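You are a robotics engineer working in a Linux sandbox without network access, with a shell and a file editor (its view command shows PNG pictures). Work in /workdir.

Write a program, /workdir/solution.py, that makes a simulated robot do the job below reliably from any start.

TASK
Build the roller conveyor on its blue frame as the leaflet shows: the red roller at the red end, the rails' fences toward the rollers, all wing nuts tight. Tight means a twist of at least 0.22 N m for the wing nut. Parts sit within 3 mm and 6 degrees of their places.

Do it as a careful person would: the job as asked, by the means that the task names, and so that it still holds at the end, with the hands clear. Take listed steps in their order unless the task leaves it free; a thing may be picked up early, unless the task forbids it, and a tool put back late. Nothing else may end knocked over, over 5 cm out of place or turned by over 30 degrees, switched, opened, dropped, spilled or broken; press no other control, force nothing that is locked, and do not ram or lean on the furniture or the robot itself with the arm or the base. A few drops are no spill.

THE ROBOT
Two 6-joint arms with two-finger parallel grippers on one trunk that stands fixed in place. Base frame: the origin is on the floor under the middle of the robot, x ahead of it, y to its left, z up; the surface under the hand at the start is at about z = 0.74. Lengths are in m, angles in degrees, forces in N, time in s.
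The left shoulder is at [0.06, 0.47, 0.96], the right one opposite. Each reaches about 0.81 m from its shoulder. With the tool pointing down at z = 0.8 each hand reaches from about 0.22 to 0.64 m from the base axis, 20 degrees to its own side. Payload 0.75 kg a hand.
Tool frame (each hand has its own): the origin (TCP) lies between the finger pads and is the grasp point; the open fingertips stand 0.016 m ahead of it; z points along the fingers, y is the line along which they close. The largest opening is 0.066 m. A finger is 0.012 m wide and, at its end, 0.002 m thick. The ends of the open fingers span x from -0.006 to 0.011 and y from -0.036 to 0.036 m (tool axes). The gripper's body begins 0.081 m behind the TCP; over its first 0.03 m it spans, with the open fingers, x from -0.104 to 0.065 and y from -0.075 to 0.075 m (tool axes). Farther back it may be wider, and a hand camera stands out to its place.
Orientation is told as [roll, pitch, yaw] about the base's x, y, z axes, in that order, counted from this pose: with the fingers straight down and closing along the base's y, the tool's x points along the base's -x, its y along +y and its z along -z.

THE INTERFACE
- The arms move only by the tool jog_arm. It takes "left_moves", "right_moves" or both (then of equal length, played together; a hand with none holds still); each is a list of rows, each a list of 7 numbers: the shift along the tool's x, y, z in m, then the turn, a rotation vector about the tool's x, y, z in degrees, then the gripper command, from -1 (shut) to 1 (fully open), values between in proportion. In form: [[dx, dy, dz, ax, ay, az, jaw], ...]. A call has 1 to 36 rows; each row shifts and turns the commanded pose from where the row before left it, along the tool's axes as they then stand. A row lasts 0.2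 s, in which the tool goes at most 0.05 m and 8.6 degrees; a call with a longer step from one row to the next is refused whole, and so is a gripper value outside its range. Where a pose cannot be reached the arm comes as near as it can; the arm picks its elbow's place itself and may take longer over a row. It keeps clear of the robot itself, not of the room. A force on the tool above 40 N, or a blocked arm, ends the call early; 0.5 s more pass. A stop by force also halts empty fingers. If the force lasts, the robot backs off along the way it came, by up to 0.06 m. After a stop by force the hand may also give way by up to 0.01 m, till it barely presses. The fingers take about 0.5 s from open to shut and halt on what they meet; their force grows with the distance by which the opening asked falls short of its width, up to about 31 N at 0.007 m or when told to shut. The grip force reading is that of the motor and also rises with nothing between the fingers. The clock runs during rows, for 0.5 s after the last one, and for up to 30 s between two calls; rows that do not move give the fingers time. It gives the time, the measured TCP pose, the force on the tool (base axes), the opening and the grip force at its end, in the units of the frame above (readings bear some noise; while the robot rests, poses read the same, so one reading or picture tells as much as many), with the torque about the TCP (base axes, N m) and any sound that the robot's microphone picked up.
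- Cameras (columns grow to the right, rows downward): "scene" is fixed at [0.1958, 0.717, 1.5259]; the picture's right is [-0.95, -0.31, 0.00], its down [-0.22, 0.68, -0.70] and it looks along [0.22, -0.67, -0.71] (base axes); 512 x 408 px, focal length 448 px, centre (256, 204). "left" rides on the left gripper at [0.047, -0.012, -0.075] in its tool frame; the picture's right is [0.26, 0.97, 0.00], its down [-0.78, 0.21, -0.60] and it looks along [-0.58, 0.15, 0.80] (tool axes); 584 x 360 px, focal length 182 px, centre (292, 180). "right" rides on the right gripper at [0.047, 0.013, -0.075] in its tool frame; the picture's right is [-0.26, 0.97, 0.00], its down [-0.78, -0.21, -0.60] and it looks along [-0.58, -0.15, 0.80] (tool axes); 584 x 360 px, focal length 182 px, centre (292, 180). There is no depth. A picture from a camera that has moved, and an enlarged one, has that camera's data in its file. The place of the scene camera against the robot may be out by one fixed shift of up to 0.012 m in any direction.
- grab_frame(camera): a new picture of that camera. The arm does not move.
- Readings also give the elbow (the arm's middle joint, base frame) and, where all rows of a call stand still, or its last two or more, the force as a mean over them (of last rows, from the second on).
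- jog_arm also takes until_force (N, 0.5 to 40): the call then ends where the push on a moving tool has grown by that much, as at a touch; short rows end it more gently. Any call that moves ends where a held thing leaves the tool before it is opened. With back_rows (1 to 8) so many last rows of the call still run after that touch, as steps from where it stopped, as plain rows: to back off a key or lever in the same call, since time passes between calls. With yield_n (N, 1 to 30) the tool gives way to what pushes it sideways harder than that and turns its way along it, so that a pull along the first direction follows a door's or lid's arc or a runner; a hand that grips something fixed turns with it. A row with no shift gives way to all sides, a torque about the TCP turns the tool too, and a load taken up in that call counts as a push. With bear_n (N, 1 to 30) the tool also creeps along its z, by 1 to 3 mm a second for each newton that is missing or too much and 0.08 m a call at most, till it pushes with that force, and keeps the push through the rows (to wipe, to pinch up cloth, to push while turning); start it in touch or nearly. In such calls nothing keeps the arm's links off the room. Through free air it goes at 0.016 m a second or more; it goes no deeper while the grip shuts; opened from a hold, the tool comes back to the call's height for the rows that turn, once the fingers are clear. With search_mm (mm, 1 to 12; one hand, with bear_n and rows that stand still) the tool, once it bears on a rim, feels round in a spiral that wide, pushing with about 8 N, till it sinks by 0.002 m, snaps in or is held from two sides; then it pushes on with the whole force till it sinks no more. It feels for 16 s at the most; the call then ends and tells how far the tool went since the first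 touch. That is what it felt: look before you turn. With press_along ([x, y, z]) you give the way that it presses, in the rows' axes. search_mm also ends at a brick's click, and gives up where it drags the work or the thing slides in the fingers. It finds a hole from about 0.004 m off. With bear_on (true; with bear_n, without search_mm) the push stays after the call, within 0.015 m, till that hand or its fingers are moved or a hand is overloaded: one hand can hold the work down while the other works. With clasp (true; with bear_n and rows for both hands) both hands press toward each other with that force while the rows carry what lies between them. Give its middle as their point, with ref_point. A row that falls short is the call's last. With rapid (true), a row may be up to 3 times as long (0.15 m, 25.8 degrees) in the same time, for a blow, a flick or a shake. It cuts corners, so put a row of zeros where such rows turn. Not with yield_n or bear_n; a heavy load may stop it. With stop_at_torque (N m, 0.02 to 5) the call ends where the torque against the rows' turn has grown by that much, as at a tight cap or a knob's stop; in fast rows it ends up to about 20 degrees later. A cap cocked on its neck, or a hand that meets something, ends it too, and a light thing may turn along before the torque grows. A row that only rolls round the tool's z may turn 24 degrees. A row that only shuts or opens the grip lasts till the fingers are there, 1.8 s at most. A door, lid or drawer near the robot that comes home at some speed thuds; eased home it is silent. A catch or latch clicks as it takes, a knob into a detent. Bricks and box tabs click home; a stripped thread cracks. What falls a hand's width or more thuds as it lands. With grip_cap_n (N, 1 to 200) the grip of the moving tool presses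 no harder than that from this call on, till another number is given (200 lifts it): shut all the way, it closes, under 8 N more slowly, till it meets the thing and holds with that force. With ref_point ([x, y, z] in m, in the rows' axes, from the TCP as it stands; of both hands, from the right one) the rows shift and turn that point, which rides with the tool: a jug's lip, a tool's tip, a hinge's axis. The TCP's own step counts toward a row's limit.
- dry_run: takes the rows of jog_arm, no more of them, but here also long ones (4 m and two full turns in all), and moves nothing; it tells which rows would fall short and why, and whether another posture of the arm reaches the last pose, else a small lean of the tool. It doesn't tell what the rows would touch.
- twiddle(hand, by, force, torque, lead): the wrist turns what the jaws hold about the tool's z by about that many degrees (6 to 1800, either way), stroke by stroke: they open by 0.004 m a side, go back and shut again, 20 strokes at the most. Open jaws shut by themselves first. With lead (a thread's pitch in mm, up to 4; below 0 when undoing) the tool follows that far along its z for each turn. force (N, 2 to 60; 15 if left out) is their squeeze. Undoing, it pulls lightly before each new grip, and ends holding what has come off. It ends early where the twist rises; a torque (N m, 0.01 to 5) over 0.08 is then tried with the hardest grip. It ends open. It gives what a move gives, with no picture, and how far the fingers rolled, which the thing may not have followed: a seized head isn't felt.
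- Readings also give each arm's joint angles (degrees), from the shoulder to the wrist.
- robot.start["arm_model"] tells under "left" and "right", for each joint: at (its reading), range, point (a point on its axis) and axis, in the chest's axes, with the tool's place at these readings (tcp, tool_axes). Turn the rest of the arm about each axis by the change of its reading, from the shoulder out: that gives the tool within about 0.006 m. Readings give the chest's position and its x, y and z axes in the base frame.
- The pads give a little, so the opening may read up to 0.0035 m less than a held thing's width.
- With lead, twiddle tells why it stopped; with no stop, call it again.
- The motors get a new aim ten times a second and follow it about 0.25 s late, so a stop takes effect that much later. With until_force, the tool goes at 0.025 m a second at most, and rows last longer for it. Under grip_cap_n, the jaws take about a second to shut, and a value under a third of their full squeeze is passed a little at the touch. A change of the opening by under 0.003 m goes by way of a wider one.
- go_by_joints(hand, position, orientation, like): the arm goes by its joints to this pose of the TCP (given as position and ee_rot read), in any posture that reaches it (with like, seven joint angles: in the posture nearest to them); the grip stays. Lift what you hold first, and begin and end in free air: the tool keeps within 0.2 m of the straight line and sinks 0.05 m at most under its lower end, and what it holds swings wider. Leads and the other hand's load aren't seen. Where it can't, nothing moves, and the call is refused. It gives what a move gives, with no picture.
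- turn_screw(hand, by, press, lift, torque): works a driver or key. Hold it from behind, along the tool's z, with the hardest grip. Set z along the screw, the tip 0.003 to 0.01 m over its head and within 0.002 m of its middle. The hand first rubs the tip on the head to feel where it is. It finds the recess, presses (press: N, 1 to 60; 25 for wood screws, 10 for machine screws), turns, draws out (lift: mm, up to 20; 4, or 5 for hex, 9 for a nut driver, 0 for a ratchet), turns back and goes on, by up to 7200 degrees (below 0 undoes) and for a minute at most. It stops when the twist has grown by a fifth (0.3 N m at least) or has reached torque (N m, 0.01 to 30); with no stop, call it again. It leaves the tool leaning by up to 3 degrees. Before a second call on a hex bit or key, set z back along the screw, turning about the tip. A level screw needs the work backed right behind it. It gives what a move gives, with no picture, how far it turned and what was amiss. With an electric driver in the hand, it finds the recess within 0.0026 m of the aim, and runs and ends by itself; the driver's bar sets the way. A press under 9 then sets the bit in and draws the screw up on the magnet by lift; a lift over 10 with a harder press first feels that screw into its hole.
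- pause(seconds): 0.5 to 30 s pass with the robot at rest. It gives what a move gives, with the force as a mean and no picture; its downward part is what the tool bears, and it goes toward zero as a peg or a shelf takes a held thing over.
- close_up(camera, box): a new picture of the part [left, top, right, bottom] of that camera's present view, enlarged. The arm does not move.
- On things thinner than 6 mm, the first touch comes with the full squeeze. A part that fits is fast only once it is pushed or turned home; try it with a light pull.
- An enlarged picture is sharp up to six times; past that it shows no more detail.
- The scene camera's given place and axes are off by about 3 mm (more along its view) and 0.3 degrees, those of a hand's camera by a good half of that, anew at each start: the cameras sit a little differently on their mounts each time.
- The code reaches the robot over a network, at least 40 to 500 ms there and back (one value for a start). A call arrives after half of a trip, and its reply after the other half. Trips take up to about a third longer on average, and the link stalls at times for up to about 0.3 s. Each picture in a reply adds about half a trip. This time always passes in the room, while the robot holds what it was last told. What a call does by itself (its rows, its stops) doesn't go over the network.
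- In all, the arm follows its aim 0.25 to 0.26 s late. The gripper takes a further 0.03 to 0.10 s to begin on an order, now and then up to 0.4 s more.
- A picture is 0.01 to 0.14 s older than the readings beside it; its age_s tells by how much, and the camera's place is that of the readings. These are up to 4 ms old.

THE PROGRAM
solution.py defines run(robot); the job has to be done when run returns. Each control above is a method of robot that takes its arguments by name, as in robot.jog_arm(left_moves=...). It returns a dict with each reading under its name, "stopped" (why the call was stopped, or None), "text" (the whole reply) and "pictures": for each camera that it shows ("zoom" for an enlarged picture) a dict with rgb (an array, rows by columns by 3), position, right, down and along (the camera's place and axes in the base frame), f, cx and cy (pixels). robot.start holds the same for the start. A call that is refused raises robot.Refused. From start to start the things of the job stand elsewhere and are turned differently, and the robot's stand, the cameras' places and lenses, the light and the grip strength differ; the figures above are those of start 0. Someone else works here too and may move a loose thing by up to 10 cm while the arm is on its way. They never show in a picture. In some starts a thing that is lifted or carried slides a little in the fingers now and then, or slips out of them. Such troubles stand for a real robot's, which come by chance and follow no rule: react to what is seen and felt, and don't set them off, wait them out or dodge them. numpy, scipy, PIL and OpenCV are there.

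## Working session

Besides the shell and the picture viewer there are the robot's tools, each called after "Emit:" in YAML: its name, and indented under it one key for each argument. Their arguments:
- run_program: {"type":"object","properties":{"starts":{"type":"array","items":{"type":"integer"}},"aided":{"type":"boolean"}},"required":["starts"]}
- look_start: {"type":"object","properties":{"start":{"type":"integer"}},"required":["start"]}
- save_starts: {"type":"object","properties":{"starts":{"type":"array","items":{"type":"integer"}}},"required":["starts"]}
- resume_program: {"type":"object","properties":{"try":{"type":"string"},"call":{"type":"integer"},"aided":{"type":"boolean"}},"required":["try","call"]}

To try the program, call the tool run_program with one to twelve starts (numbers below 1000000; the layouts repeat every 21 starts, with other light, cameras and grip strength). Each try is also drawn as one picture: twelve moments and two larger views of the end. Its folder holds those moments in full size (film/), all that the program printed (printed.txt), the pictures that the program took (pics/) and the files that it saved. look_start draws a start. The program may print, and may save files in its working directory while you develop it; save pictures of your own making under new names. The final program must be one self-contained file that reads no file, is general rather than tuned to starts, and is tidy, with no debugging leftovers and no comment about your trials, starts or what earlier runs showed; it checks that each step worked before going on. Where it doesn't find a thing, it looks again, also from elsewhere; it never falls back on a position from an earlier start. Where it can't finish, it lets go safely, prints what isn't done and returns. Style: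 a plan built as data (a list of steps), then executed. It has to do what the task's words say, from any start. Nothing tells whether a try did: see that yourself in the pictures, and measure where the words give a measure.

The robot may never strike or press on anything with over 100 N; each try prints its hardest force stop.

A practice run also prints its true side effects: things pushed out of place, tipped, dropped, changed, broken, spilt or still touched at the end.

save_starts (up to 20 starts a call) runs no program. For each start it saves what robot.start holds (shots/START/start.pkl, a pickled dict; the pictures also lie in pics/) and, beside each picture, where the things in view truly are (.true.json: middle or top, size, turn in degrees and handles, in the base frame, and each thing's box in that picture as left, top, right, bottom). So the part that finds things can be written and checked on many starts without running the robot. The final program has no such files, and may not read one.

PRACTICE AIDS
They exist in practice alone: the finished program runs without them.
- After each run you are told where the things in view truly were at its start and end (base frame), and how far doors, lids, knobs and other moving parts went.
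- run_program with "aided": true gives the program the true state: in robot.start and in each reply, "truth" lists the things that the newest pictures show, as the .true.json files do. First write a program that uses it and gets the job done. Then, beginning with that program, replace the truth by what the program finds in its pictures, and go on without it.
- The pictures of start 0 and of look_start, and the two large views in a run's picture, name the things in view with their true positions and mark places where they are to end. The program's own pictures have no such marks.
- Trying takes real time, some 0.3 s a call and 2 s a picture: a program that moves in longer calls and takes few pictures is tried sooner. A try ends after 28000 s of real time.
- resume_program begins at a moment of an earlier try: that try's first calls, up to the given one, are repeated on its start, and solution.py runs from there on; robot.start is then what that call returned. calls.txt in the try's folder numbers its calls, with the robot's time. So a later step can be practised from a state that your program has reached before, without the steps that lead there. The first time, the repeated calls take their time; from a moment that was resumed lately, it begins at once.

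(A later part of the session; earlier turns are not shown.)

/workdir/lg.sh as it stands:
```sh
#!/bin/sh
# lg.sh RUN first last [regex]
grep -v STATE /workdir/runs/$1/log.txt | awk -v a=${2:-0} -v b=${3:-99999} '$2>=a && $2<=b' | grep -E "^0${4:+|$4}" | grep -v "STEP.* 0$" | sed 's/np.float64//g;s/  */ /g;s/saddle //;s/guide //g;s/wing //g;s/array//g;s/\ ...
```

```bash
cd /workdir && for r in 11 15 4; do echo == $r; n=$(grep -E "^0.* slide [0-9]" runs/022_start$r/log.txt | head -1 | cut -d' ' -f2); ./lg.sh 022_start$r $n $((n+32)) slid | cut -c1-90; done
```

```text
== 11
1236 1878s slide 130.39 left 0.09
1237 1879s slid [-0.03 -0.14 -0.02] [-10.0, 9.5, 2.9] [0.61 0.31 0.29] 2.30
1238 1880s slid [0.06 -0.25 -0.05] [-12.9, 12.0, 3.3] [1.02 0.71 0.58] 2.30
1239 1881s slid [0.01 -0.57 -0.3 ] [-17.7, 15.9, 5.0] [1.81 1.51 0.36] 2.30
1240 1882s slid [0.05 -0.76 -0.34] [-21.2, 19.2, 5.9] [2.42 2.02 0.64] 2.30
1241 1883s slid [0.06 -0.79 -0.38] [-23.5, 18.9, 4.2] [3.02 2.72 0.61] 2.50
1242 1884s slid [0.22 -1.11 -0.37] [-27.3, 21.9, 4.3] [3.61 2.72 0.38] 2.80
1243 1885s slid [9.8 -7.19 -0.1 ] [-20.2, 10.1, -2.9] [2.79 1.79 -0.15] 2.80
1244 1886s slid [9.79 -7.34 -0.09] [-21.1, 6.4, -0.3] [2.99 1.61 0.05] 2.90
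1245 1888s slid [11.79 -6.5 -0.28] [-21.9, 2.7, -1.6] [3.39 1.34 0.54] 2.90
1246 1889s slid [28.79 3.51 -0.17] [-14.3, 1.9, 4.6] [2.63 1.24 0.47] 2.80
1247 1890s slid [32.77 5.25 -0.11] [-24.8, 13.9, -3.5] [3.11 1.83 0.36] 3.00
1248 1891s slid [47.27 -2.28 0.05] [-19.6, 8.3, -5.5] [2.45 1.18 -0.88] 2.50
1249 1892s slid [47.29 -2.48 -0.05] [-23.9, 10.9, -0.4] [2.86 1.19 -0.59] 2.50
1250 1893s slid [47.36 -2.53 -0.07] [-28.0, 12.6, 1.3] [3.47 1.41 -0.21] 2.80
1251 1894s slid [53.37 -3.27 0.03] [-26.1, 9.9, 0.0] [3.67 1.31 -0.1 ] 2.60
1252 1895s slid [62.7 -4.78 0.09] [-24.1, 8.0, -3.4] [3.24 0.51 -0.26] 2.60
1253 1896s slid [63.19 -4.43 0.17] [-29.8, 11.3, 1.1] [3.75 0.73 0.23] 2.70
1254 1897s slid [67.78 -3.83 -0.03] [-29.8, 8.4, 1.8] [3.94 0.74 0.23] 2.70
1255 1898s slid [75.45 -1.27 0.28] [-26.3, 4.0, -1.7] [3.62 0.53 0.15] 2.60
1256 1899s slid [95.03 8.72 0.37] [-27.1, 11.6, 1.4] [2.86 0.73 -0.01] 3.20
1257 1900s slid [108.76 1.84 0.4 ] [-22.8, 7.5, -1.2] [2.33 0.69 -0.76] 2.60
1258 1901s slid [109 1.67 0.24] [-31.7, 16.9, 6.3] [3.23 1.28 -0.78] 2.50
1261 1907s TROUBLE the left arm was stopped: stopped in row 2 (left hand): the force on th
1261 1907s STEP 23 slide the conveyor back to where the frame stood 1
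== 15
1356 1912s slide 127.91 right 0.35
1357 1913s slid [-0.19 0.13 0.2 ] [-6.2, -8.3, 1.9] [-0.43 0.18 -0.13] 2.20
1358 1914s slid [-0.13 0.07 0.13] [-9.9, -11.3, 4.7] [-1.08 0.74 -0.39] 2.50
1359 1915s slid [-0.24 -0.08 -0.11] [-14.3, -12.8, 4.6] [-1.79 1.02 -0.43] 2.50
1360 1916s slid [-0.24 -0.12 -0.16] [-16.9, -16.0, 4.7] [-2.52 1.8 -0.5 ] 2.50
1361 1917s slid [-0.15 -0.17 -0.16] [-20.0, -18.8, 6.8] [-3.02 2.49 -0.45] 2.60
1362 1918s slid [-0.25 -0.25 -0.18] [-24.4, -23.6, 5.9] [-3.82 3.17 -0.3 ] 2.70
1363 1919s slid [7.98 5.61 0.1 ] [-18.1, -10.9, -2.8] [-3.34 2.25 0.36] 2.80
1364 1920s slid [8.03 5.59 0.06] [-19.9, -11.3, -0.7] [-3.57 2.14 0.16] 2.80
1365 1921s slid [7.98 5.53 0.16] [-22.7, -11.4, -1.1] [-3.91 1.91 -0.13] 2.80
1366 1922s slid [8.18 5.58 0.18] [-22.8, -8.0, 2.2] [-4.29 1.69 -0.03] 3.10
1367 1923s slid [8.22 5.71 -0.02] [-27.6, -11.4, -0.6] [-4.61 1.47 -0.13] 3.10
1370 1928s TROUBLE the right arm was stopped: stopped in row 2 (right hand): the arm was b
1370 1928s STEP 23 slide the conveyor back to where the frame stood 1
1380 1942s slide 119.20 right 0.37
1381 1944s slid [-0.06 -0.03 0.01] [-9.2, -10.3, 1.5] [-0.43 0.07 -0.22] 2.40
1382 1944s slid [0.08 -0.08 -0.08] [-13.7, -14.4, 3.7] [-0.98 0.55 -0.47] 2.40
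1383 1946s slid [0.11 -0.13 -0.16] [-18.5, -20.0, 5.8] [-1.5 1.03 -0.61] 2.40
1384 1946s slid [0.06 -0.28 -0.24] [-20.6, -23.2, 5.5] [-2.11 1.82 -0.56] 2.70
1385 1948s slid [0.25 0.11 -0.25] [-24.5, -25.0, 4.9] [-2.92 2.6 -0.52] 3.00
1386 1948s slid [6.82 4.91 0.08] [-18.1, -14.3, -2.0] [-2.34 1.59 0.15] 3.10
1387 1950s slid [6.89 4.93 0.04] [-19.8, -13.1, -0.3] [-2.55 1.37 0.06] 3.10
1388 1951s slid [6.85 4.79 0.06] [-23.6, -12.3, -2.8] [-3 1.45 -0.26] 2.80
== 4
1217 2130s slide 112.07 left 0.10
1218 2131s slid [-0.02 -0.14 -0.02] [-9.0, 10.0, 0.0] [0.37 0.34 0.2 ] 2.30
1219 2133s slid [-0.02 -0.36 -0.06] [-14.3, 15.5, 4.3] [1.02 0.82 0.41] 2.30
1220 2134s slid [0.04 -0.24 -0.1 ] [-20.1, 19.0, 4.3] [1.75 1.42 0.5 ] 2.30
1221 2135s slid [-0.01 -0.45 -0.16] [-24.6, 23.8, 6.4] [2.75 2.34 0.58] 2.90
1222 2136s slid [1.79 -3.24 -0.02] [-24.7, 20.0, 2.5] [3.16 2.19 0.59] 2.70
1223 2138s slid [9.97 -8.12 0 ] [-18.4, 8.6, -2.3] [2.74 1.31 0.04] 2.80
1224 2139s slid [10.05 -8.28 -0.07] [-14.5, -0.2, 1.0] [2.95 1.14 0.24] 2.80
1225 2140s slid [10.1 -8.48 -0.03] [-12.0, -10.0, 1.3] [3.2 0.81 1.03] 3.00
1226 2142s slid [10.12 -8.54 -0.06] [-13.5, -13.0, 1.5] [3.45 0.24 0.93] 3.00
1229 2147s TROUBLE the left arm was stopped: stopped in row 2 (left hand): the arm was blo
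1229 2147s STEP 23 slide the conveyor back to where the frame stood 1
1236 2161s slide 101.29 left 0.11
1237 2163s slid [-0.23 -0.2 0.01] [-6.8, 6.0, 1.6] [0.21 0.02 0.4 ] 2.20
1238 2164s slid [-0.11 -0.21 -0.07] [-11.4, 11.2, 3.5] [1.02 0.92 0.81] 2.20
1239 2165s slid [0.06 -0.33 -0.09] [-14.5, 12.7, 4.9] [1.77 1.32 0.7 ] 2.70
1240 2166s slid [0.08 -0.46 -0.15] [-18.6, 15.2, 5.1] [2.49 2.1 0.6 ] 2.70
1241 2168s slid [-0.16 -0.53 -0.29] [-23.9, 20.6, 4.8] [3.22 2.69 0.58] 2.60
1242 2169s slid [1.47 -2.44 -0.17] [-25.6, 20.7, 3.2] [3.42 2.71 0.49] 2.60
1243 2170s slid [8.3 -6.7 -0.15] [-20.0, 9.3, -2.8] [3.18 1.87 -0.08] 2.60
1244 2172s slid [8.41 -6.93 -0.14] [-21.6, 7.7, 0.0] [3.3 1.79 0.32] 2.60
1245 2173s slid [8.36 -7.02 -0.19] [-21.4, 4.4, -0.5] [3.83 1.47 0.6 ] 3.00
1246 2174s slid [9.77 -6.08 -0.16] [-23.2, 2.4, 3.0] [4.03 1.29 0.5 ] 3.00
1247 2175s slid [42.93 17.52 0.08] [-9.0, 2.6, -9.0] [2.56 1.71 -0.95] 4.20
1248 2177s slid [63.74 16.42 0.15] [-18.8, 18.2, 2.9] [2.14 2.42 -1.74] 4.40
1249 2178s slid [74.85 3.45 -0.19] [-20.2, 19.9, 1.4] [1.98 2.48 -1.33] 3.40
```

```bash
cd /workdir && export OMP_NUM_THREADS=1 OPENBLAS_NUM_THREADS=1 && ./lg.sh 022_start3 887 930 "see|down|settle" | cut -c1-110; python3 dev/show.py 022_start3 899,900,1001,1002 2 1
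```

```text
887 1549s see rail q 0.82 sh 0.56 chi 0 [0.9 0.3 0.2] [0.1 -0.3 0.2]
887 1549s fitted rail [0.25 0.24 1.08 0.05 -0.36 0.2 ]
887 1549s pick rail [291 58 0] left cost 0.19 lean 0 w 3 to [395 67 60]
889 1554s see rail q 0.74 sh 0.68 chi 1 [-0 -0.2 0.3] [-0.2 0 -0 ]
889 1554s settle 0 [-0.86 0.87 -3.71] [0.77 0.42 -0.09]
891 1556s see rail q 0.86 sh 0.64 chi 1 [0.2 0.3 0.3] [-0.1 -0 -0 ]
891 1556s settle 0 [-0.22 -0.27 -0.72] [0.21 -0.21 -0 ]
894 1561s see rail q 0.94 sh 0.27 chi 0 [0 0 0.2] [-0.2 -0.2 0.3]
897 1570s see rail q 0.95 sh 0.27 chi 0 [-0 0 0.3] [0.3 0.2 -0.2]
898 1570s see frame q 0.67 sh 0.20 chi 2 [0.1 -1.2 0.5] [-0 -0.1 0.2]
899 1573s settle 1 [0.37 -1 -1.06] [0.65 0.63 -0.07]
900 1573s see rail q 0.95 sh 0.27 chi 0 [-0 0.1 0.2] [0.1 -0.3 0.1]
901 1573s see frame q 0.62 sh 0.20 chi 2 [0.1 0.3 0.3] [0 -0 -0.1]
902 1576s settle 1 [0.03 0.47 -0.74] [0.76 0.6 0.1 ]
903 1578s down [-1.6 2.21 -17.94] [0.16 -0.11 0.13] [5.6, -4.3, 7.5]
904 1580s down [-2.17 2.76 -17.68] [-0.14 -0.41 0.14] [3.3, -2.9, 12.6]
905 1580s see rail q 0.93 sh 0.27 chi 5 [-0 -0.2 0.3] [-0.9 0.6 -0.2]
905 1580s BLOCKED [-2.02 2.76 -17.81]
907 1582s see rail q 0.90 sh 0.27 chi 1 [-0 0.1 0.2] [0.5 -0.7 0.2]
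908 1582s see frame q 0.62 sh 0.19 chi 2 [-0.9 -0.2 -0.2] [0 -0 0.1]
909 1584s settle 1 [0.12 0.82 -0.29] [-0.31 -0.65 0.09]
910 1584s see rail q 0.94 sh 0.27 chi 0 [0 0.1 0.1] [0.2 -0.1 0 ]
911 1584s see frame q 0.68 sh 0.20 chi 1 [0.7 -0.1 0.2] [0.1 0 0 ]
913 1588s settle 1 [0.1 -0.27 -0.04] [-0.08 0.17 -0.01]
914 1590s down [-1.27 0.72 -17.96] [-0.58 -0.44 0.02] [2.5, -2.8, 7.1]
915 1592s down [-1.54 0.93 -17.8 ] [-0.88 -0.63 0.13] [4.3, -2.7, 12.4]
916 1592s see rail q 0.95 sh 0.27 chi 5 [-0 -0.3 0.4] [-0.9 0.1 -0.1]
916 1592s BLOCKED [-1.37 0.93 -18.06]
918 1594s see rail q 0.90 sh 0.27 chi 2 [0 0.1 -0.1] [0.7 -0.2 0.2]
919 1594s see frame q 0.65 sh 0.18 chi 0 [-0.3 0.2 -0.2] [0 0 0]
920 1596s settle 0 [-1.27 0.29 -1.88] [-0.17 -0.1 0.14]
921 1596s see rail q 0.97 sh 0.27 chi 0 [0 0.1 0 ] [0.2 -0.2 0.1]
922 1596s see frame q 0.64 sh 0.19 chi 0 [0.3 0.2 0.1] [0 -0 0]
923 1598s settle 1 [-0.24 0.32 -0.88] [-0.46 -0.42 0.1 ]
924 1600s down [-0.41 0.7 -18.33] [-0.76 -0.82 0.13] [2.5, -1.9, 7.5]
925 1602s down [-1.19 2.02 -18.48] [-0.56 -0.62 0.11] [-4.4, 5.9, 6.2]
926 1602s see rail q 0.95 sh 0.27 chi 1 [0 -0.1 0.2] [-0.4 0.1 -0.2]
926 1602s BLOCKED [-1.11 2.02 -18.62]
928 1604s see rail q 0.95 sh 0.27 chi 0 [0 0.1 -0 ] [0.3 -0.2 0.1]
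929 1604s see frame q 0.66 sh 0.19 chi 0 [0 -0.4 -0.1] [0 0 -0]
```

View /tmp/m.png

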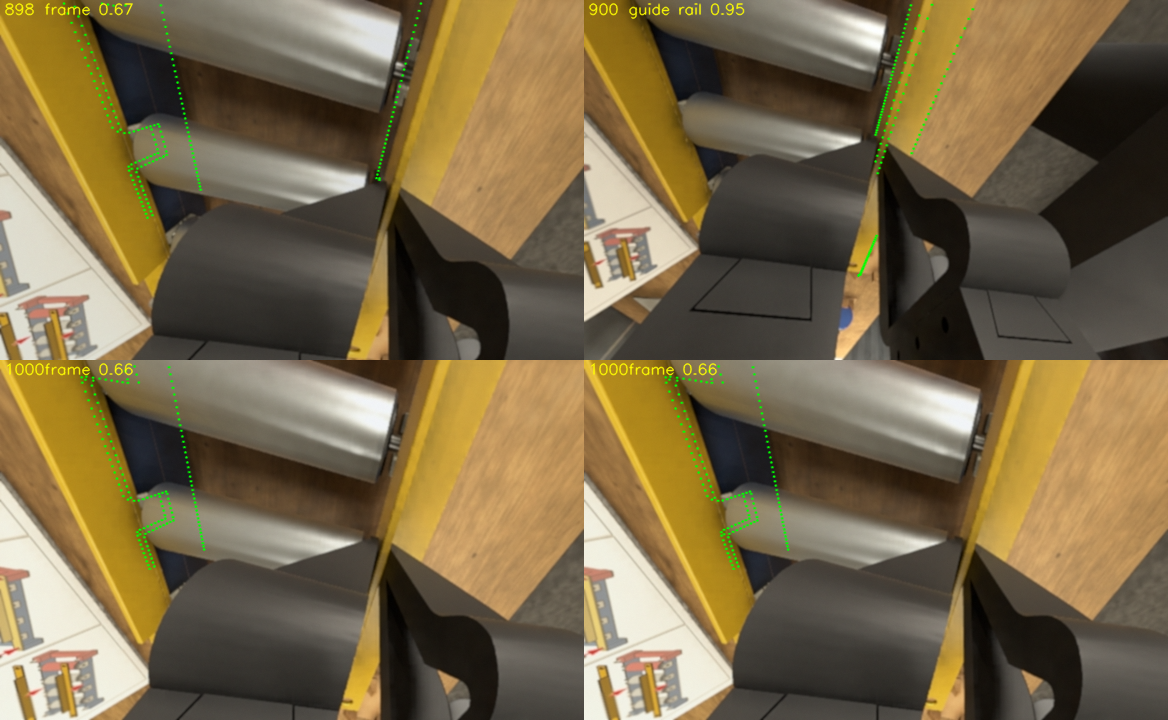

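```bash
cd /workdir && export OMP_NUM_THREADS=1 OPENBLAS_NUM_THREADS=1 && ./lg.sh 022_start13 845 929 "see|down|settle|identify" | cut -c1-120; python3 dev/show.py 022_start13 888,890,902,905,907,909,911,927 4 .6
```

```text
847 1313s settle 3 [-0.88 -0.45 -1.12] [-0.59 0.73 0.06]
848 1313s see rail q 0.77 sh 0.34 chi 0 [0 0 0] [0.1 0.2 -0 ]
849 1313s see frame q 0.80 sh 0.22 chi 0 [-0.2 -0.3 0.1] [0 -0 -0.1]
851 1316s settle 1 [-0.12 -0.18 0.18] [-0.26 0 -0.15]
852 1318s down [-0.32 -0.28 -16.56] [0.35 -0.69 -0.23] [5.8, 7.0, 1.3]
853 1320s down [0.34 0.32 -8.23] [0.66 -0.99 -0.31] [3.2, 5.8, 2.6]
854 1321s down [-1.19 -0.02 -5.93] [0.76 -1.29 -0.2 ] [-0.1, 1.0, 3.5]
855 1323s down [-1.05 -0.66 -5.78] [0.45 -1 -0.2 ] [-3.0, -6.2, 4.2]
856 1323s see rail q 0.53 sh 0.33 chi 1 [0 -0.1 -0.1] [-0.2 -0.3 -0.6]
856 1323s BLOCKED [-1.05 -0.64 -5.77]
858 1325s see rail q 0.61 sh 0.41 chi 3 [-0.1 -0.2 -0.2] [-0.1 -1.8 -0.4]
859 1325s see frame q 0.77 sh 0.22 chi 0 [0 0.1 0 ] [-0 -0 0]
861 1328s settle 1 [1.16 0.52 1.85] [-0.05 -0.11 -0.01]
862 1328s see rail q 0.65 sh 0.41 chi 1 [-0.1 -0.1 -0.3] [-0.1 -1.5 -0.1]
863 1328s see frame q 0.78 sh 0.23 chi 1 [0.4 0.4 0.1] [0 -0 0]
868 1335s settle 4 [0.15 -0.21 -0.7 ] [-0 0.02 0.01]
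869 1336s down [-0.14 -0.52 -15.37] [0.41 -0.48 -0.06] [5.3, 7.3, -1.1]
870 1338s down [-0.22 -0.43 -9.04] [0.82 -0.97 -0.14] [4.2, 4.6, 2.4]
871 1340s down [-0.57 -0.97 -8.25] [0.72 -0.88 -0.14] [-3.1, -4.9, 2.5]
872 1340s see rail q 0.54 sh 0.37 chi 2 [-0 -0 -0.2] [-0.2 -1.7 -0.1]
872 1340s BLOCKED [-0.59 -1.01 -8.21]
874 1342s see rail q 0.71 sh 0.39 chi 1 [0 -0.1 -0.3] [-0 -1.3 0.4]
875 1342s see frame q 0.79 sh 0.22 chi 1 [-0.5 -0.3 -0.2] [0 0 0.1]
878 1346s settle 2 [-0.55 -0.55 -0.25] [0.32 -0.6 -0.33]
879 1346s see rail q 0.75 sh 0.40 chi 1 [-0.1 -0.1 -0.4] [0 -0.6 0.2]
880 1346s see frame q 0.77 sh 0.23 chi 0 [0.3 0.1 0.1] [-0 -0 0]
882 1349s settle 2 [0.34 0.13 0.64] [0.55 -0.41 -0.29]
883 1351s down [1.06 0.21 -14.35] [0.97 -0.9 -0.37] [1.9, 2.9, 2.8]
884 1353s down [0.81 -0.21 -10.96] [0.71 -0.71 0.03] [-7.5, -7.8, 1.5]
885 1355s down [-0.18 -1.02 -7.07] [0.7 -0.71 0.03] [-6.5, -8.1, 2.5]
886 1356s down [-1.59 -2.67 -5.35] [1.41 -1.7 0.04] [3.7, 6.0, 8.2]
887 1358s down [-1.34 -2.5 -5.47] [1.11 -1.41 0.04] [-1.4, -1.1, 5.1]
888 1358s see rail q 0.60 sh 0.37 chi 2 [-0 -0.2 -0.3] [-0.2 -1.4 -0.2]
888 1358s BLOCKED [-1.28 -2.52 -5.45]
890 1360s see rail q 0.62 sh 0.40 chi 1 [-0.1 -0 -0.3] [-0.2 -1.2 -0.2]
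891 1360s see frame q 0.77 sh 0.21 chi 1 [-0.2 -0.2 -0.3] [-0 0 -0]
892 1362s settle 0 [0.35 -0.58 -1.9 ] [0.12 0.12 0.08]
893 1362s see rail q 0.74 sh 0.40 chi 1 [-0.1 -0.1 -0.4] [-0.1 -0.8 0.2]
894 1362s see frame q 0.76 sh 0.23 chi 2 [0.2 0.3 0.4] [-0 -0 0]
897 1366s settle 2 [0.25 -0.41 -0.65] [-0.29 0.02 0.21]
898 1368s down [-1.08 -1.25 -15.03] [0.25 -0.48 0.03] [0.0, 0.8, 1.7]
899 1370s down [-1.94 -2.42 -9.65] [-0.04 -0.19 -0.06] [-2.7, -2.5, 3.3]
900 1372s down [-1.32 -2.91 -5.32] [0.36 -0.49 -0.05] [4.6, 6.3, 5.7]
901 1373s down [-2.57 -4.16 -5.27] [0.55 -1.18 0.05] [1.5, 3.7, 11.1]
902 1373s see rail q 0.45 sh 0.38 chi 0 [0 -0 -0] [-0.3 -0.6 -0 ]
902 1373s see rail q 0.77 sh 0.38 chi 1 [-0.7 -0.8 -1.9] [-1.4 -3.9 0.3]
905 1378s see rail q 0.34 sh 0.68 chi 3 [0 -2.3 0.8] [-1.4 -0.7 -0.1]
905 1378s see rail q 0.33 sh 0.69 chi 1 [-0.1 -2.5 0.4] [-1.6 -1.1 -0 ]
905 1378s TROUBLE the rail is not where it was thought to be
905 1378s STEP 16 put a rail over its studs 1
907 1383s see frame q 0.68 sh 0.88 chi 0 [-0 -0.3 0.3] [-0.1 0 -0 ]
909 1386s identify rail [377.91 -27.7 57.53] up [-0.08 0.14 0.99] [0.17 0.27 0.32] sh 0.70 other 0 1
910 1386s see frame q 0.65 sh 0.83 chi 1 [-0.3 -0.3 -0.3] [0 -0 0]
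911 1386s identify rail [374.69 -131.12 62.92] up [0.09 -0.99 0.13] [0.51 0.51 0.52] sh 0.78 other 0.51 36
912 1386s identify rail [367.63 -128.78 10.83] up [-0.03 -1 -0.02] [0.3 0.38 0.41] sh 0.59 other 0.38 36
914 1399s identify rail [372.29 -29.68 60.48] up [0 -0 1] [0.16 0.2 0.21] sh 0.28 other 0 1
915 1399s see frame q 0.69 sh 0.59 chi 2 [-0.3 0 -0.1] [0.1 -0 -0.1]
916 1399s identify rail [332.79 -125.17 0.83] up [0.16 -0.28 0.95] [0.57 0.58 0.59] sh 0.86 other 0.43 36
918 1411s identify rail [372.17 -29.67 60.46] up [0 -0 1] [0.35 0.4 0.4 ] sh 0.71 other 0 1
919 1411s see frame q 0.70 sh 0.88 chi 2 [0.1 0.3 -0.5] [0 -0 0.1]
920 1411s identify rail [320.11 -76.81 0.73] up [-0.23 -0.06 0.97] [0.45 0.51 0.53] sh 0.65 other 0.44 12
922 1418s identify rail [362.86 -29.49 60.18] up [0.04 -0.01 1 ] [0.24 0.24 0.24] sh 0.45 other 0 1
923 1418s see frame q 0.65 sh 0.70 chi 1 [0.4 0.5 -0 ] [0.1 -0.1 0 ]
925 1423s see frame q 0.66 sh 0.69 chi 0 [0.3 0.2 -0.1] [0 -0.1 -0 ]
926 1423s identify rail [408.16 -241.49 -4.76] up [0.04 -0.24 0.97] [0.55 0.56 0.56] sh 0.63 other 0.53 12
928 1428s see frame q 0.67 sh 0.78 chi 1 [-0.1 -0 -0.4] [-0 -0 0]
929 1428s identify rail [408 -177 0] up [0 0 1] [0.63 0.63 0.63] sh 0.85 other 0.51 36
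929 1428s TROUBLE the frame cannot be brought within reach
929 1428s STEP 16 put a rail over its studs 2
```

View /tmp/m.png

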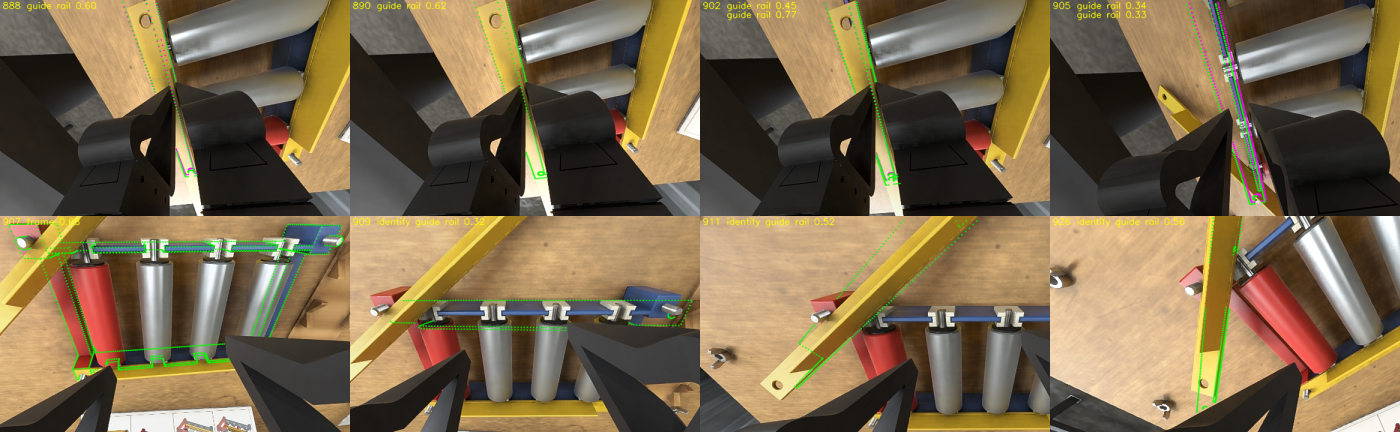

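```bash
cd /workdir && cat > tr.sh <<'E'
#!/bin/sh
# tr.sh RUN [regex] : context of each trouble
./lg.sh $1 0 99999 "see|identify|gripped|stroke" | grep -E -B${B:-3} -A${A:-4} "TROUBLE.*${2:-not where}" | grep -v -E "STEP|see frame" | cut -c1-125
E
chmod +x tr.sh; for r in 1 10 11 12 15; do echo == $r; ./tr.sh 022_start$r; done; echo == 13; ./tr.sh 022_start13 bush;  ./lg.sh 022_start13 831 842 see
```

```text
== 1
425 604s pick bush [440 -263 0] right cost 0.41 lean 0 w 14 to [354 6 0]
428 614s see bush q 0.00 sh 1.00 chi 0 [0 0 0] [0 0 0]
428 614s see bush q 0.00 sh 1.00 chi 0 [0 0 0] [0 -0 0]
428 614s TROUBLE the bush is not where it was thought to be
434 624s identify bush [477.97 -365.4 6.28] up [-0.01 0.93 0.38] [0.17 0.18 0.2 ] sh 1.00 other 0.18 126
--
1317 1973s stroke 65.77 0.13 15.70 [-2.1, -3.0, -0.1]
1320 1977s see nut q 0.44 sh 0.95 chi 1 [-0 1.2 0.1] [-0 -0 -6.4]
1320 1977s see nut q 0.49 sh 0.95 chi 2 [-0.3 1.3 0.7] [-0 -0 -30.5]
1320 1977s TROUBLE the nut is not where it was thought to be
1325 1987s identify nut [467.96 -82.37 67.52] up [-0 -0 1] [0.8 0.91 0.94] sh 1.00 other 0 36
== 10
395 484s pick bush [554 -352 0] right cost 0.49 lean 10 w 14 to [316 72 32]
398 489s see bush q 0.01 sh 1.00 chi 0 [-0.1 -0 -0.1] [-0 -0 -0]
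398 489s see bush q 0.02 sh 0.98 chi 7 [7.8 -1.6 2.6] [0.3 1.1 0.2]
398 489s TROUBLE the bush is not where it was thought to be
404 499s identify nut [663.63 -290.66 8.1 ] up [-0.26 0.97 0 ] [0.35 0.37 0.38] sh 1.00 other 0.35 126
== 11
410 565s pick bush [517 -258 0] right cost 0.41 lean 5 w 14 to [354 6 0]
413 576s see bush q 0.01 sh 0.94 chi 0 [-0 -0.4 -0 ] [-0 0 -0]
413 576s see bush q 0.01 sh 0.94 chi 0 [-0 -0.4 -0 ] [0.1 0 -0.1]
413 576s TROUBLE the bush is not where it was thought to be
419 586s identify bush [684 -297 0] up [0 0 1] [0.84 0.93 0.94] sh 1.00 other 0.81 126
419 586s pick bush [680 -295 0] right cost 1.65 lean 20 w 14 to [390 42 0]
421 592s see bush q 0.01 sh 1.00 chi 0 [-0.2 0 -0 ] [-0 -0 0]
421 592s see bush q 0.01 sh 1.00 chi 0 [-0.2 0 -0.1] [-0 -0 0]
421 592s TROUBLE the bush is not where it was thought to be
427 604s identify bush [642 -240 0] up [0 0 1] [0.71 0.81 0.82] sh 1.00 other 0.56 126
== 12
331 402s pick bush [444 -290 0] right cost 0.28 lean 5 w 14 to [371 8 32]
334 409s see bush q 0.50 sh 0.39 chi 2 [1.5 -1.5 0.1] [-0 -0 -0.2]
334 409s see bush q 0.51 sh 0.40 chi 1 [1.6 -1.6 0.1] [-0.2 -0.4 -0.2]
334 409s TROUBLE the bush is not where it was thought to be
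340 417s identify bush [396 -423 0] up [0 0 1] [0.88 0.89 0.89] sh 1.00 other 0.43 126
--
1040 1427s pick nut [534 -345 0] right cost 0.72 lean 0 w 16 to [522 -173 62]
1043 1437s see nut q 0.01 sh 1.00 chi 0 [0.1 0.3 -0 ] [0 -0 0.1]
1043 1437s see nut q 0.01 sh 1.00 chi 0 [0.1 0.3 -0 ] [-0 0 0.2]
1043 1437s TROUBLE the nut is not where it was thought to be
1049 1446s identify bush [727.07 -268.66 7 ] up [0 1 0] [0.38 0.42 0.43] sh 1.00 other 0.42 126
== 15
656 889s pick red roller [389 6 20] right cost 0.29 lean 7 w 40 to [534 -210 20]
659 901s see red roller q 0.24 sh 0.91 chi 4 [0 2.4 0.3] [0 0.1 -1.2]
659 901s see red roller q 0.36 sh 0.91 chi 2 [1.5 3.3 -1.2] [0 -0.5 -0.3]
659 901s TROUBLE the red roller is not where it was thought to be
665 910s identify red roller [385.13 -59.68 19.58] up [0.01 0.14 0.99] [0.73 0.74 0.74] sh 1.00 other 0 36
== 13
225 324s pick bush [565 -361 0] right cost 0.07 lean 0 w 14 to [379 -64 32]
228 329s see bush q 0.00 sh 1.00 chi 0 [0 0 0] [0 -0 -0]
228 329s see bush q 0.00 sh 1.00 chi 0 [0 0 0] [-0 -0 -0]
228 329s TROUBLE the bush is not where it was thought to be
234 340s identify bush [739.95 -229.27 7.17] up [-0.53 0.84 -0.11] [0.2 0.23 0.25] sh 0.88 other 0.23 126
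--
322 475s pick bush [466 -249 0] right cost 0.17 lean 5 w 14 to [378 6 32]
325 482s see bush q 0.00 sh 1.00 chi 0 [-0 -0 0] [0 0 -0]
325 482s see bush q 0.00 sh 1.00 chi 0 [-0 0 0] [0 0 0]
325 482s TROUBLE the bush is not where it was thought to be
331 490s identify bush [633 -210 0] up [0 0 1] [0.93 0.93 0.93] sh 1.00 other 0.57 126
--
412 609s pick bush [542 -257 0] right cost 1.26 lean 20 w 14 to [377 76 32]
415 617s see bush q 0.01 sh 1.00 chi 0 [0 -0.5 0 ] [-0 -0 -0.1]
415 617s see bush q 0.01 sh 1.00 chi 0 [0 -0.4 0 ] [0.1 0 -0.4]
415 617s TROUBLE the bush is not where it was thought to be
421 626s identify nut [679.2 -237.76 8.1 ] up [0.26 0.97 0 ] [0.44 0.49 0.56] sh 1.00 other 0.33 126
831 1286s see rail q 0.94 sh 0.60 chi 0 [-0.5 -0.3 0.5] [-0.2 -0.2 0 ]
831 1286s fitted rail [-0.15 -0.25 1.46 -0.19 -0.1 -0 ]
831 1286s pick rail [334 -95 -0] right cost 0.20 lean 0 w 3 to [372 -30 60]
833 1290s see rail q 0.86 sh 0.68 chi 1 [0.8 0.3 0.4] [-0.1 -0 -0 ]
835 1292s see rail q 0.79 sh 0.65 chi 1 [-0.2 -0.3 -0.1] [-0.1 -0 0 ]
839 1297s see rail q 0.76 sh 0.34 chi 1 [-0 -0.1 0.1] [-0.3 -2 0.7]
842 1307s see rail q 0.79 sh 0.34 chi 0 [0 -0 0.1] [0.4 0.2 0.2]
```

```bash
cd /workdir && export OMP_NUM_THREADS=1 OPENBLAS_NUM_THREADS=1 && ./lg.sh 022_start13 60 135 "see rail|see guide" | cut -c1-120; ./lg.sh 022_start13 803 815 "see guide"; python3 dev/show.py 022_start13 833,835,839,807 4 .6; for r in 1 10 11 12 13 15; do ./lg.sh 022_start$r 100 9999 "identify" | grep -E "TROUBLE.*not where|identify.*0\.(6[3-9]|[7-9][0-9]?) ?\]|pick" | grep -B1 -A1 TROUBLE | grep -v -E "TROUBLE|^--" | cut -c1-70; done
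```

```text
114 163s draw -56 strain [2.06] [inf] [('rail', ([368., -96]), ([333., -96]))]
114 163s pick rail [368 -96 0] right cost 0.02 lean 0 w 3 to [333 -96 0]
117 178s see rail q 0.83 sh 0.69 chi 1 [0 -0.4 -0.2] [-0.1 -0 -0 ]
121 183s see rail q 0.78 sh 0.66 chi 1 [0.1 -0.4 0.2] [-0.1 -0.1 0 ]
128 192s see rail q 0.77 sh 0.41 chi 2 [-0 -0.3 1 ] [-0.1 -1.5 0.7]
130 195s see rail q 0.79 sh 0.39 chi 0 [0 -0 0] [-0.1 0.1 0.1]
135 202s see rail q 0.85 sh 0.68 chi 1 [0.2 -0.1 -0.1] [-0.1 -0 -0.3]
803 1247s fitted red roller [1.4 1.05 0.88 0.03 -0.05 -0.23]
803 1247s pick rail [296 -55 0] right cost 1.89 lean 20 w 3 to [524 -29 60]
806 1254s see rail q 0.95 sh 0.64 chi 1 [-0.2 0.8 0.7] [-0 0 0.1]
808 1256s see rail q 0.94 sh 0.64 chi 1 [-0.1 -0.1 0.1] [-0 0.1 -0 ]
812 1261s see rail q 0.92 sh 0.28 chi 0 [-0 0.1 0.2] [-0.1 -0 0.2]
814 1267s see rail q 0.96 sh 0.28 chi 0 [-0 -0 -0.1] [-0.3 0 0.1]
425 604s pick bush [440 -263 0] right cost 0.41 lean 0 w 14 to [354 6 
439 640s identify bush [687 -213 0] up [0 0 1] [0.81 0.9 0.91] sh 1.00
1230 1828s pick nut [542 -315 0] right cost 0.84 lean 0 w 16 to [467 -
1325 1987s identify nut [467.96 -82.37 67.52] up [-0 -0 1] [0.8 0.91 0
395 484s pick bush [554 -352 0] right cost 0.49 lean 10 w 14 to [316 7
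409 511s identify bush [318 -354 0] up [0 0 1] [0.92 0.93 0.93] sh 1.0
410 565s pick bush [517 -258 0] right cost 0.41 lean 5 w 14 to [354 6 
419 586s identify bush [684 -297 0] up [0 0 1] [0.84 0.93 0.94] sh 1.0
419 586s pick bush [680 -295 0] right cost 1.65 lean 20 w 14 to [390 4
427 604s identify bush [642 -240 0] up [0 0 1] [0.71 0.81 0.82] sh 1.0
331 402s pick bush [444 -290 0] right cost 0.28 lean 5 w 14 to [371 8 
340 417s identify bush [396 -423 0] up [0 0 1] [0.88 0.89 0.89] sh 1.0
1040 1427s pick nut [534 -345 0] right cost 0.72 lean 0 w 16 to [522 -
1058 1471s identify nut [564.43 -259.27 0 ] up [0 0 1] [0.72 0.8 0.8 ]
225 324s pick bush [565 -361 0] right cost 0.07 lean 0 w 14 to [379 -6
239 355s identify bush [348 -387 0] up [0 0 1] [0.76 0.85 0.86] sh 1.0
322 475s pick bush [466 -249 0] right cost 0.17 lean 5 w 14 to [378 6 
331 490s identify bush [633 -210 0] up [0 0 1] [0.93 0.93 0.93] sh 1.0
412 609s pick bush [542 -257 0] right cost 1.26 lean 20 w 14 to [377 7
426 640s identify bush [333 -309 0] up [0 0 1] [0.87 0.87 0.87] sh 1.0
831 1286s pick rail [334 -95 -0] right cost 0.20 lean 0 w 3 to [372 -3
909 1386s identify rail [377.91 -27.7 57.53] up [-0.08 0.14 0.99] [0.1
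656 889s pick red roller [389 6 20] right cost 0.29 lean 7 w 40 to [53
665 910s identify red roller [385.13 -59.68 19.58] up [0.01 0.14 0.99]
```

View /tmp/m.png

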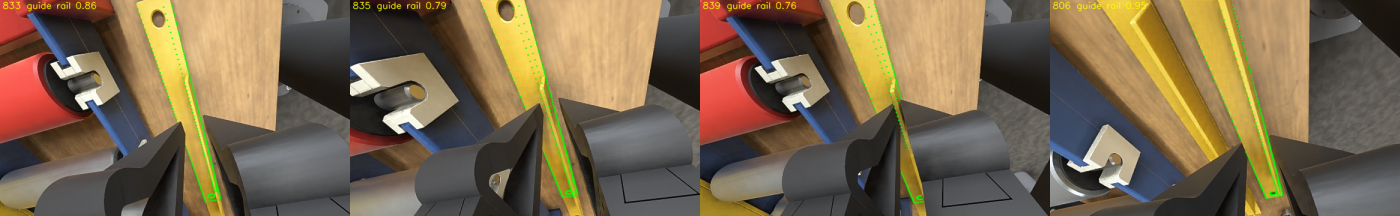

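```bash
cd /workdir && ./lg.sh 022_start13 0 114 "identify|see frame" | cut -c1-110; ./lg.sh 022_start10 0 60 "identify|see frame" | cut -c1-110
```

```text
3 8s see frame q 0.78 sh 0.81 chi 1 [-4.2 0 -1.6] [0.8 0.4 0.8]
5 13s see frame q 0.77 sh 0.63 chi 1 [-1.6 0.5 0.1] [-0 0 -0]
7 19s see frame q 0.82 sh 0.72 chi 1 [0.1 0.6 -0.3] [0 -0 0.1]
13 26s see frame q 0.80 sh 0.82 chi 0 [0.1 0.2 0.2] [0 -0 0]
14 26s identify red roller [402 225 35] up [0 0 1] [0.54 0.54 0.58] sh 0.97 other 0 6
15 26s identify steel roller [474 219 35] up [0 0 1] [0.61 0.93 0.93] sh 0.95 other 0 6
16 26s identify steel roller [684 9 35] up [0 0 1] [0.4 0.41 0.41] sh 1.00 other 0 6
17 26s identify steel roller [666 -75 35] up [0 0 1] [0.23 0.23 0.24] sh 0.93 other 0 6
18 26s identify steel roller [444 -285 35] up [0 0 1] [0.13 0.13 0.13] sh 0.89 other 0 6
19 26s identify steel roller [540 -297 35] up [0 0 1] [0.15 0.17 0.18] sh 1.00 other 0 6
20 26s identify bush [468 -258 0] up [0 0 1] [0.33 0.87 0.87] sh 1.00 other 0.33 24
21 26s identify bush [546 -267 0] up [0 0 1] [0.89 0.9 0.9 ] sh 1.00 other 0.38 24
22 26s identify bush [567 -372 0] up [0 0 1] [0.96 0.96 0.96] sh 1.00 other 0.51 24
23 26s identify bush [648 -117 0] up [0 0 1] [0.84 0.84 0.84] sh 1.00 other 0.38 24
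24 26s identify nut [447.72 -402.51 0 ] up [0 0 1] [0.45 0.8 0.8 ] sh 1.00 other 0.19 24
25 26s identify bush [429 -357 0] up [0 0 1] [0.72 0.96 0.96] sh 1.00 other 0.34 24
26 26s identify nut [438.62 -299.31 0 ] up [0 0 1] [0.44 0.44 0.48] sh 1.00 other 0.28 24
27 26s identify bush [561 -351 0] up [0 0 1] [0.45 0.72 0.93] sh 0.94 other 0.45 24
28 26s identify nut [426.49 -338.77 0 ] up [0 0 1] [0.63 0.94 0.94] sh 0.80 other 0.94 24
29 26s identify nut [538.79 192.41 0 ] up [0 0 1] [0.35 0.37 0.39] sh 0.97 other 0.27 24
30 26s identify bush [540 -246 0] up [0 0 1] [0.6 0.89 0.9 ] sh 0.84 other 0.25 24
31 26s identify nut [402.21 210.61 0 ] up [0 0 1] [0.3 0.34 0.35] sh 1.00 other 0.24 24
32 26s identify bush [465 -237 0] up [0 0 1] [0.3 0.86 0.9 ] sh 0.79 other 0.27 24
33 26s identify bush [516 -465 0] up [0 0 1] [0.26 0.26 0.26] sh 1.00 other 0.08 24
35 49s see frame q 0.62 sh 0.64 chi 0 [-0.2 -0 -0.5] [0 0 -0]
36 49s identify rail [297 -63 0] up [0 0 1] [0.94 0.94 0.94] sh 1.00 other 0 6
37 49s identify rail [366 -99 0] up [0 0 1] [0.65 0.65 0.66] sh 0.93 other 0 6
38 49s identify steel roller [330 195 35] up [0 0 1] [0.16 0.18 0.3 ] sh 1.00 other 0 6
39 49s identify steel roller [357 -450 35] up [0 0 1] [0.27 0.28 0.28] sh 1.00 other 0 6
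40 49s identify steel roller [339 -336 35] up [0 0 1] [0.15 0.15 0.15] sh 1.00 other 0 6
41 49s identify steel roller [450 -456 35] up [0 0 1] [0.27 0.27 0.27] sh 1.00 other 0 6
42 49s identify nut [291.27 -316.96 0 ] up [0 0 1] [0.51 0.84 0.85] sh 1.00 other 0.26 24
43 49s identify bush [345 -312 0] up [0 0 1] [0.92 0.93 0.93] sh 1.00 other 0.50 24
44 49s identify bush [357 -390 0] up [0 0 1] [0.98 0.98 0.98] sh 1.00 other 0.47 24
45 49s identify nut [330.71 216.97 0 ] up [0 0 1] [0.34 0.35 0.37] sh 1.00 other 0.32 24
46 49s identify nut [436.89 -295.72 0 ] up [0 0 1] [0.49 0.84 0.85] sh 1.00 other 0.24 24
48 65s see frame q 0.72 sh 0.05 chi 0 [-0.1 0.4 0.7] [0 -0 0]
49 65s identify steel roller [507 -486 35] up [0 0 1] [0.25 0.26 0.26] sh 1.00 other 0 6
50 65s identify steel roller [342 -483 35] up [0 0 1] [0.27 0.27 0.27] sh 1.00 other 0 6
51 65s identify steel roller [225 -144 35] up [0 0 1] [0.24 0.24 0.24] sh 0.96 other 0 6
52 65s identify steel roller [222 -384 35] up [0 0 1] [0.32 0.32 0.32] sh 1.00 other 0 6
53 65s identify bush [354 -384 0] up [0 0 1] [0.83 0.84 0.84] sh 1.00 other 0.43 24
54 65s identify nut [516.25 -474.32 0 ] up [0 0 1] [0.27 0.28 0.31] sh 1.00 other 0.19 24
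55 65s identify bush [471 -474 0] up [0 0 1] [0.22 0.22 0.22] sh 1.00 other 0.22 24
57 76s see frame q 0.00 sh 0.00 chi 0 [0 0 0] [0 0 0]
58 76s identify steel roller [225 -402 35] up [0 0 1] [0.26 0.26 0.26] sh 0.99 other 0 6
59 76s identify steel roller [276 -522 35] up [0 0 1] [0.03 0.03 0.05] sh 1.00 other 0 6
60 76s identify steel roller [306 -537 35] up [0 0 1] [0.09 0.09 0.1 ] sh 0.82 other 0 6
61 76s identify steel roller [234 -483 35] up [0 0 1] [0.11 0.11 0.11] sh 0.90 other 0 6
62 76s identify bush [339 -315 0] up [0 0 1] [0.5 0.86 0.96] sh 0.73 other 0.50 24
63 76s identify bush [558 -486 0] up [0 0 1] [0.24 0.24 0.28] sh 0.77 other 0.24 24
64 76s identify nut [291.63 -492.63 0 ] up [0 0 1] [0.12 0.13 0.14] sh 1.00 other 0.07 24
66 88s see frame q 0.92 sh 0.31 chi 1 [0.3 0.6 0.9] [0.1 -0 -0.1]
67 88s identify steel roller [720 -234 35] up [0 0 1] [0.35 0.36 0.36] sh 1.00 other 0 6
68 88s identify steel roller [489 -474 35] up [0 0 1] [0.26 0.26 0.26] sh 1.00 other 0 6
69 88s identify steel roller [708 -198 35] up [0 0 1] [0.2 0.21 0.22] sh 1.00 other 0 6
70 88s identify steel roller [699 -270 35] up [0 0 1] [0.12 0.13 0.14] sh 1.00 other 0 6
71 88s identify nut [726.35 -354.05 0 ] up [0 0 1] [0.92 0.93 0.94] sh 1.00 other 0.33 24
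73 96s see frame q 0.85 sh 0.31 chi 1 [0.6 0.5 0.6] [0.1 -0.1 -0 ]
74 96s identify steel roller [759 -243 35] up [0 0 1] [0.33 0.33 0.33] sh 0.89 other 0 6
75 96s identify steel roller [678 -231 35] up [0 0 1] [0.29 0.29 0.3 ] sh 0.94 other 0 6
76 96s identify steel roller [639 -474 35] up [0 0 1] [0.27 0.28 0.28] sh 1.00 other 0 6
77 96s identify steel roller [684 -198 35] up [0 0 1] [0.37 0.37 0.37] sh 0.82 other 0 6
79 103s see frame q 0.81 sh 0.48 chi 1 [0.9 -0.3 -0.1] [-0 -0.1 -0.1]
80 103s identify steel roller [678 -180 35] up [0 0 1] [0.4 0.4 0.4] sh 1.00 other 0 6
81 103s identify steel roller [687 -39 35] up [0 0 1] [0.32 0.32 0.32] sh 1.00 other 0 6
82 103s identify steel roller [645 -210 35] up [0 0 1] [0.13 0.13 0.16] sh 1.00 other 0 6
83 103s identify steel roller [714 -225 35] up [0 0 1] [0.15 0.16 0.18] sh 0.77 other 0 6
86 118s see frame q 0.82 sh 0.82 chi 0 [0.9 4.3 -1.5] [-0 0 1]
88 122s see frame q 0.75 sh 0.70 chi 1 [-0.2 -0.8 -0.1] [0 -0.1 0.1]
90 128s see frame q 0.73 sh 0.68 chi 0 [0.2 0.4 0.1] [0 0 -0.1]
96 135s see frame q 0.86 sh 0.79 chi 0 [0 0.3 -0.1] [0 -0 -0]
97 135s identify red roller [405 258 35] up [0 0 1] [0.77 0.77 0.77] sh 0.70 other 0 6
98 135s identify steel roller [543 240 35] up [0 0 1] [0.82 0.82 0.82] sh 1.00 other 0 6
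99 135s identify steel roller [687 102 35] up [0 0 1] [0.36 0.36 0.36] sh 0.94 other 0 6
100 135s identify steel roller [678 6 35] up [0 0 1] [0.33 0.33 0.33] sh 1.00 other 0 6
102 143s see frame q 0.70 sh 0.50 chi 0 [-0.4 0.3 -0.6] [0 0.1 -0 ]
103 143s identify red roller [402 255 35] up [0 0 1] [0.8 0.8 0.8] sh 1.00 other 0 6
104 143s identify steel roller [327 258 35] up [0 0 1] [0.68 0.68 0.68] sh 1.00 other 0 6
106 150s see frame q 0.00 sh 0.00 chi 0 [0 0 0] [0 0 0]
108 153s see frame q 0.00 sh 0.00 chi 0 [0 0 0] [0 0 0]
110 158s see frame q 0.82 sh 0.24 chi 0 [0.5 0.3 -0.4] [0.1 -0.1 0 ]
112 160s see frame q 0.85 sh 0.24 chi 1 [1.1 0.5 -0.7] [0.1 -0.1 0.1]
114 163s see frame q 0.84 sh 0.49 chi 1 [0.9 -0.2 -0.1] [0 -0.1 0 ]
114 163s draw -56 strain [2.06] [inf] [('rail', ([368., -96]), ([333., -96]))]
114 163s pick rail [368 -96 0] right cost 0.02 lean 0 w 3 to [333 -96 0]
3 8s see frame q 0.74 sh 0.83 chi 3 [-1.9 2.4 1.6] [2.8 0.9 1.4]
5 12s see frame q 0.80 sh 0.63 chi 1 [2.2 -2 -0.3] [-0.1 -0.2 -0.1]
7 17s see frame q 0.78 sh 0.69 chi 2 [0.1 1.3 -0.1] [0.1 -0 0.1]
13 24s see frame q 0.76 sh 0.82 chi 1 [0 -0.3 0.3] [-0 0 0]
14 24s identify red roller [456 234 35] up [0 0 1] [0.46 0.48 0.54] sh 0.91 other 0 6
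15 24s identify steel roller [657 18 35] up [0 0 1] [0.13 0.37 0.51] sh 0.70 other 0 6
16 24s identify steel roller [657 -75 35] up [0 0 1] [0.14 0.14 0.17] sh 1.00 other 0 6
17 24s identify steel roller [543 -342 35] up [0 0 1] [0.17 0.18 0.18] sh 1.00 other 0 6
18 24s identify steel roller [690 -42 35] up [0 0 1] [0.19 0.19 0.2 ] sh 1.00 other 0 6
19 24s identify steel roller [690 33 35] up [0 0 1] [0.15 0.17 0.18] sh 1.00 other 0 6
20 24s identify bush [558 -363 0] up [0 0 1] [0.51 0.87 0.88] sh 1.00 other 0.33 24
21 24s identify nut [569.16 -426.82 0 ] up [0 0 1] [0.74 0.74 0.77] sh 1.00 other 0.21 24
22 24s identify bush [414 -357 0] up [0 0 1] [0.32 0.83 0.83] sh 1.00 other 0.32 24
23 24s identify nut [596.47 -344.86 0 ] up [0 0 1] [0.48 0.81 0.81] sh 1.00 other 0.21 24
24 24s identify nut [538.8 -302.37 0 ] up [0 0 1] [0.63 0.74 0.79] sh 1.00 other 0.20 24
25 24s identify bush [441 -312 0] up [0 0 1] [0.42 0.56 0.88] sh 1.00 other 0.42 24
26 24s identify bush [549 -342 0] up [0 0 1] [0.86 0.91 0.91] sh 0.77 other 0.19 24
27 24s identify nut [529.7 262.21 0 ] up [0 0 1] [0.3 0.3 0.35] sh 1.00 other 0.30 24
28 24s identify nut [469 234.89 0 ] up [0 0 1] [0.29 0.3 0.32] sh 1.00 other 0.22 24
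29 24s identify bush [633 -78 0] up [0 0 1] [0.4 0.8 0.8] sh 0.80 other 0.28 24
30 24s identify nut [399.18 207.57 0 ] up [0 0 1] [0.28 0.3 0.32] sh 0.82 other 0.22 24
31 24s identify bush [399 -267 0] up [0 0 1] [0.28 0.9 0.9 ] sh 0.91 other 0.28 24
32 24s identify nut [438.63 -293.26 0 ] up [0 0 1] [0.41 0.54 0.93] sh 0.75 other 0.93 24
33 24s identify bush [504 -462 0] up [0 0 1] [0.09 0.19 0.21] sh 0.71 other 0.09 24
35 42s see frame q 0.76 sh 0.65 chi 1 [-0.6 0 -0.4] [0 0 -0.1]
36 42s identify rail [291 -51 0] up [0 0 1] [0.6 0.6 0.6] sh 1.00 other 0 6
37 42s identify rail [354 -51 0] up [0 0 1] [0.93 0.93 0.93] sh 0.99 other 0 6
38 42s identify rail [342 -225 0] up [0 0 1] [0.22 0.22 0.25] sh 0.82 other 0 6
39 42s identify rail [288 -225 0] up [0 0 1] [0.32 0.32 0.33] sh 1.00 other 0 6
40 42s identify steel roller [309 -333 35] up [0 0 1] [0.12 0.15 0.17] sh 1.00 other 0 6
41 42s identify steel roller [381 -456 35] up [0 0 1] [0.29 0.29 0.29] sh 1.00 other 0 6
42 42s identify steel roller [339 -390 35] up [0 0 1] [0.38 0.38 0.38] sh 1.00 other 0 6
43 42s identify steel roller [303 -429 35] up [0 0 1] [0.09 0.09 0.1 ] sh 1.00 other 0 6
44 42s identify steel roller [408 -426 35] up [0 0 1] [0.11 0.12 0.12] sh 1.00 other 0 6
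45 42s identify nut [288.25 -401.94 0 ] up [0 0 1] [0.41 0.84 0.85] sh 1.00 other 0.17 24
46 42s identify bush [324 -294 0] up [0 0 1] [0.32 0.78 0.8 ] sh 1.00 other 0.32 24
47 42s identify bush [393 -414 0] up [0 0 1] [0.82 0.82 0.82] sh 1.00 other 0.39 24
49 55s see frame q 0.57 sh 0.05 chi 0 [-1 1 0.3] [0.1 -0 0 ]
50 55s identify rail [288 -183 0] up [0 0 1] [0.47 0.47 0.47] sh 1.00 other 0 6
51 55s identify rail [312 -246 0] up [0 0 1] [0.15 0.16 0.17] sh 0.95 other 0 6
52 55s identify steel roller [525 -486 35] up [0 0 1] [0.24 0.24 0.24] sh 1.00 other 0 6
53 55s identify steel roller [363 -489 35] up [0 0 1] [0.3 0.3 0.3] sh 1.00 other 0 6
54 55s identify steel roller [219 -240 35] up [0 0 1] [0.29 0.29 0.29] sh 1.00 other 0 6
55 55s identify steel roller [219 -333 35] up [0 0 1] [0.29 0.29 0.29] sh 1.00 other 0 6
56 55s identify steel roller [222 -144 35] up [0 0 1] [0.25 0.25 0.25] sh 0.96 other 0 6
58 64s see frame q 0.00 sh 0.00 chi 0 [0 0 0] [0 0 0]
59 64s identify steel roller [222 -411 35] up [0 0 1] [0.27 0.27 0.28] sh 1.00 other 0 6
60 64s identify steel roller [273 -519 35] up [0 0 1] [0.06 0.06 0.07] sh 1.00 other 0 6
```

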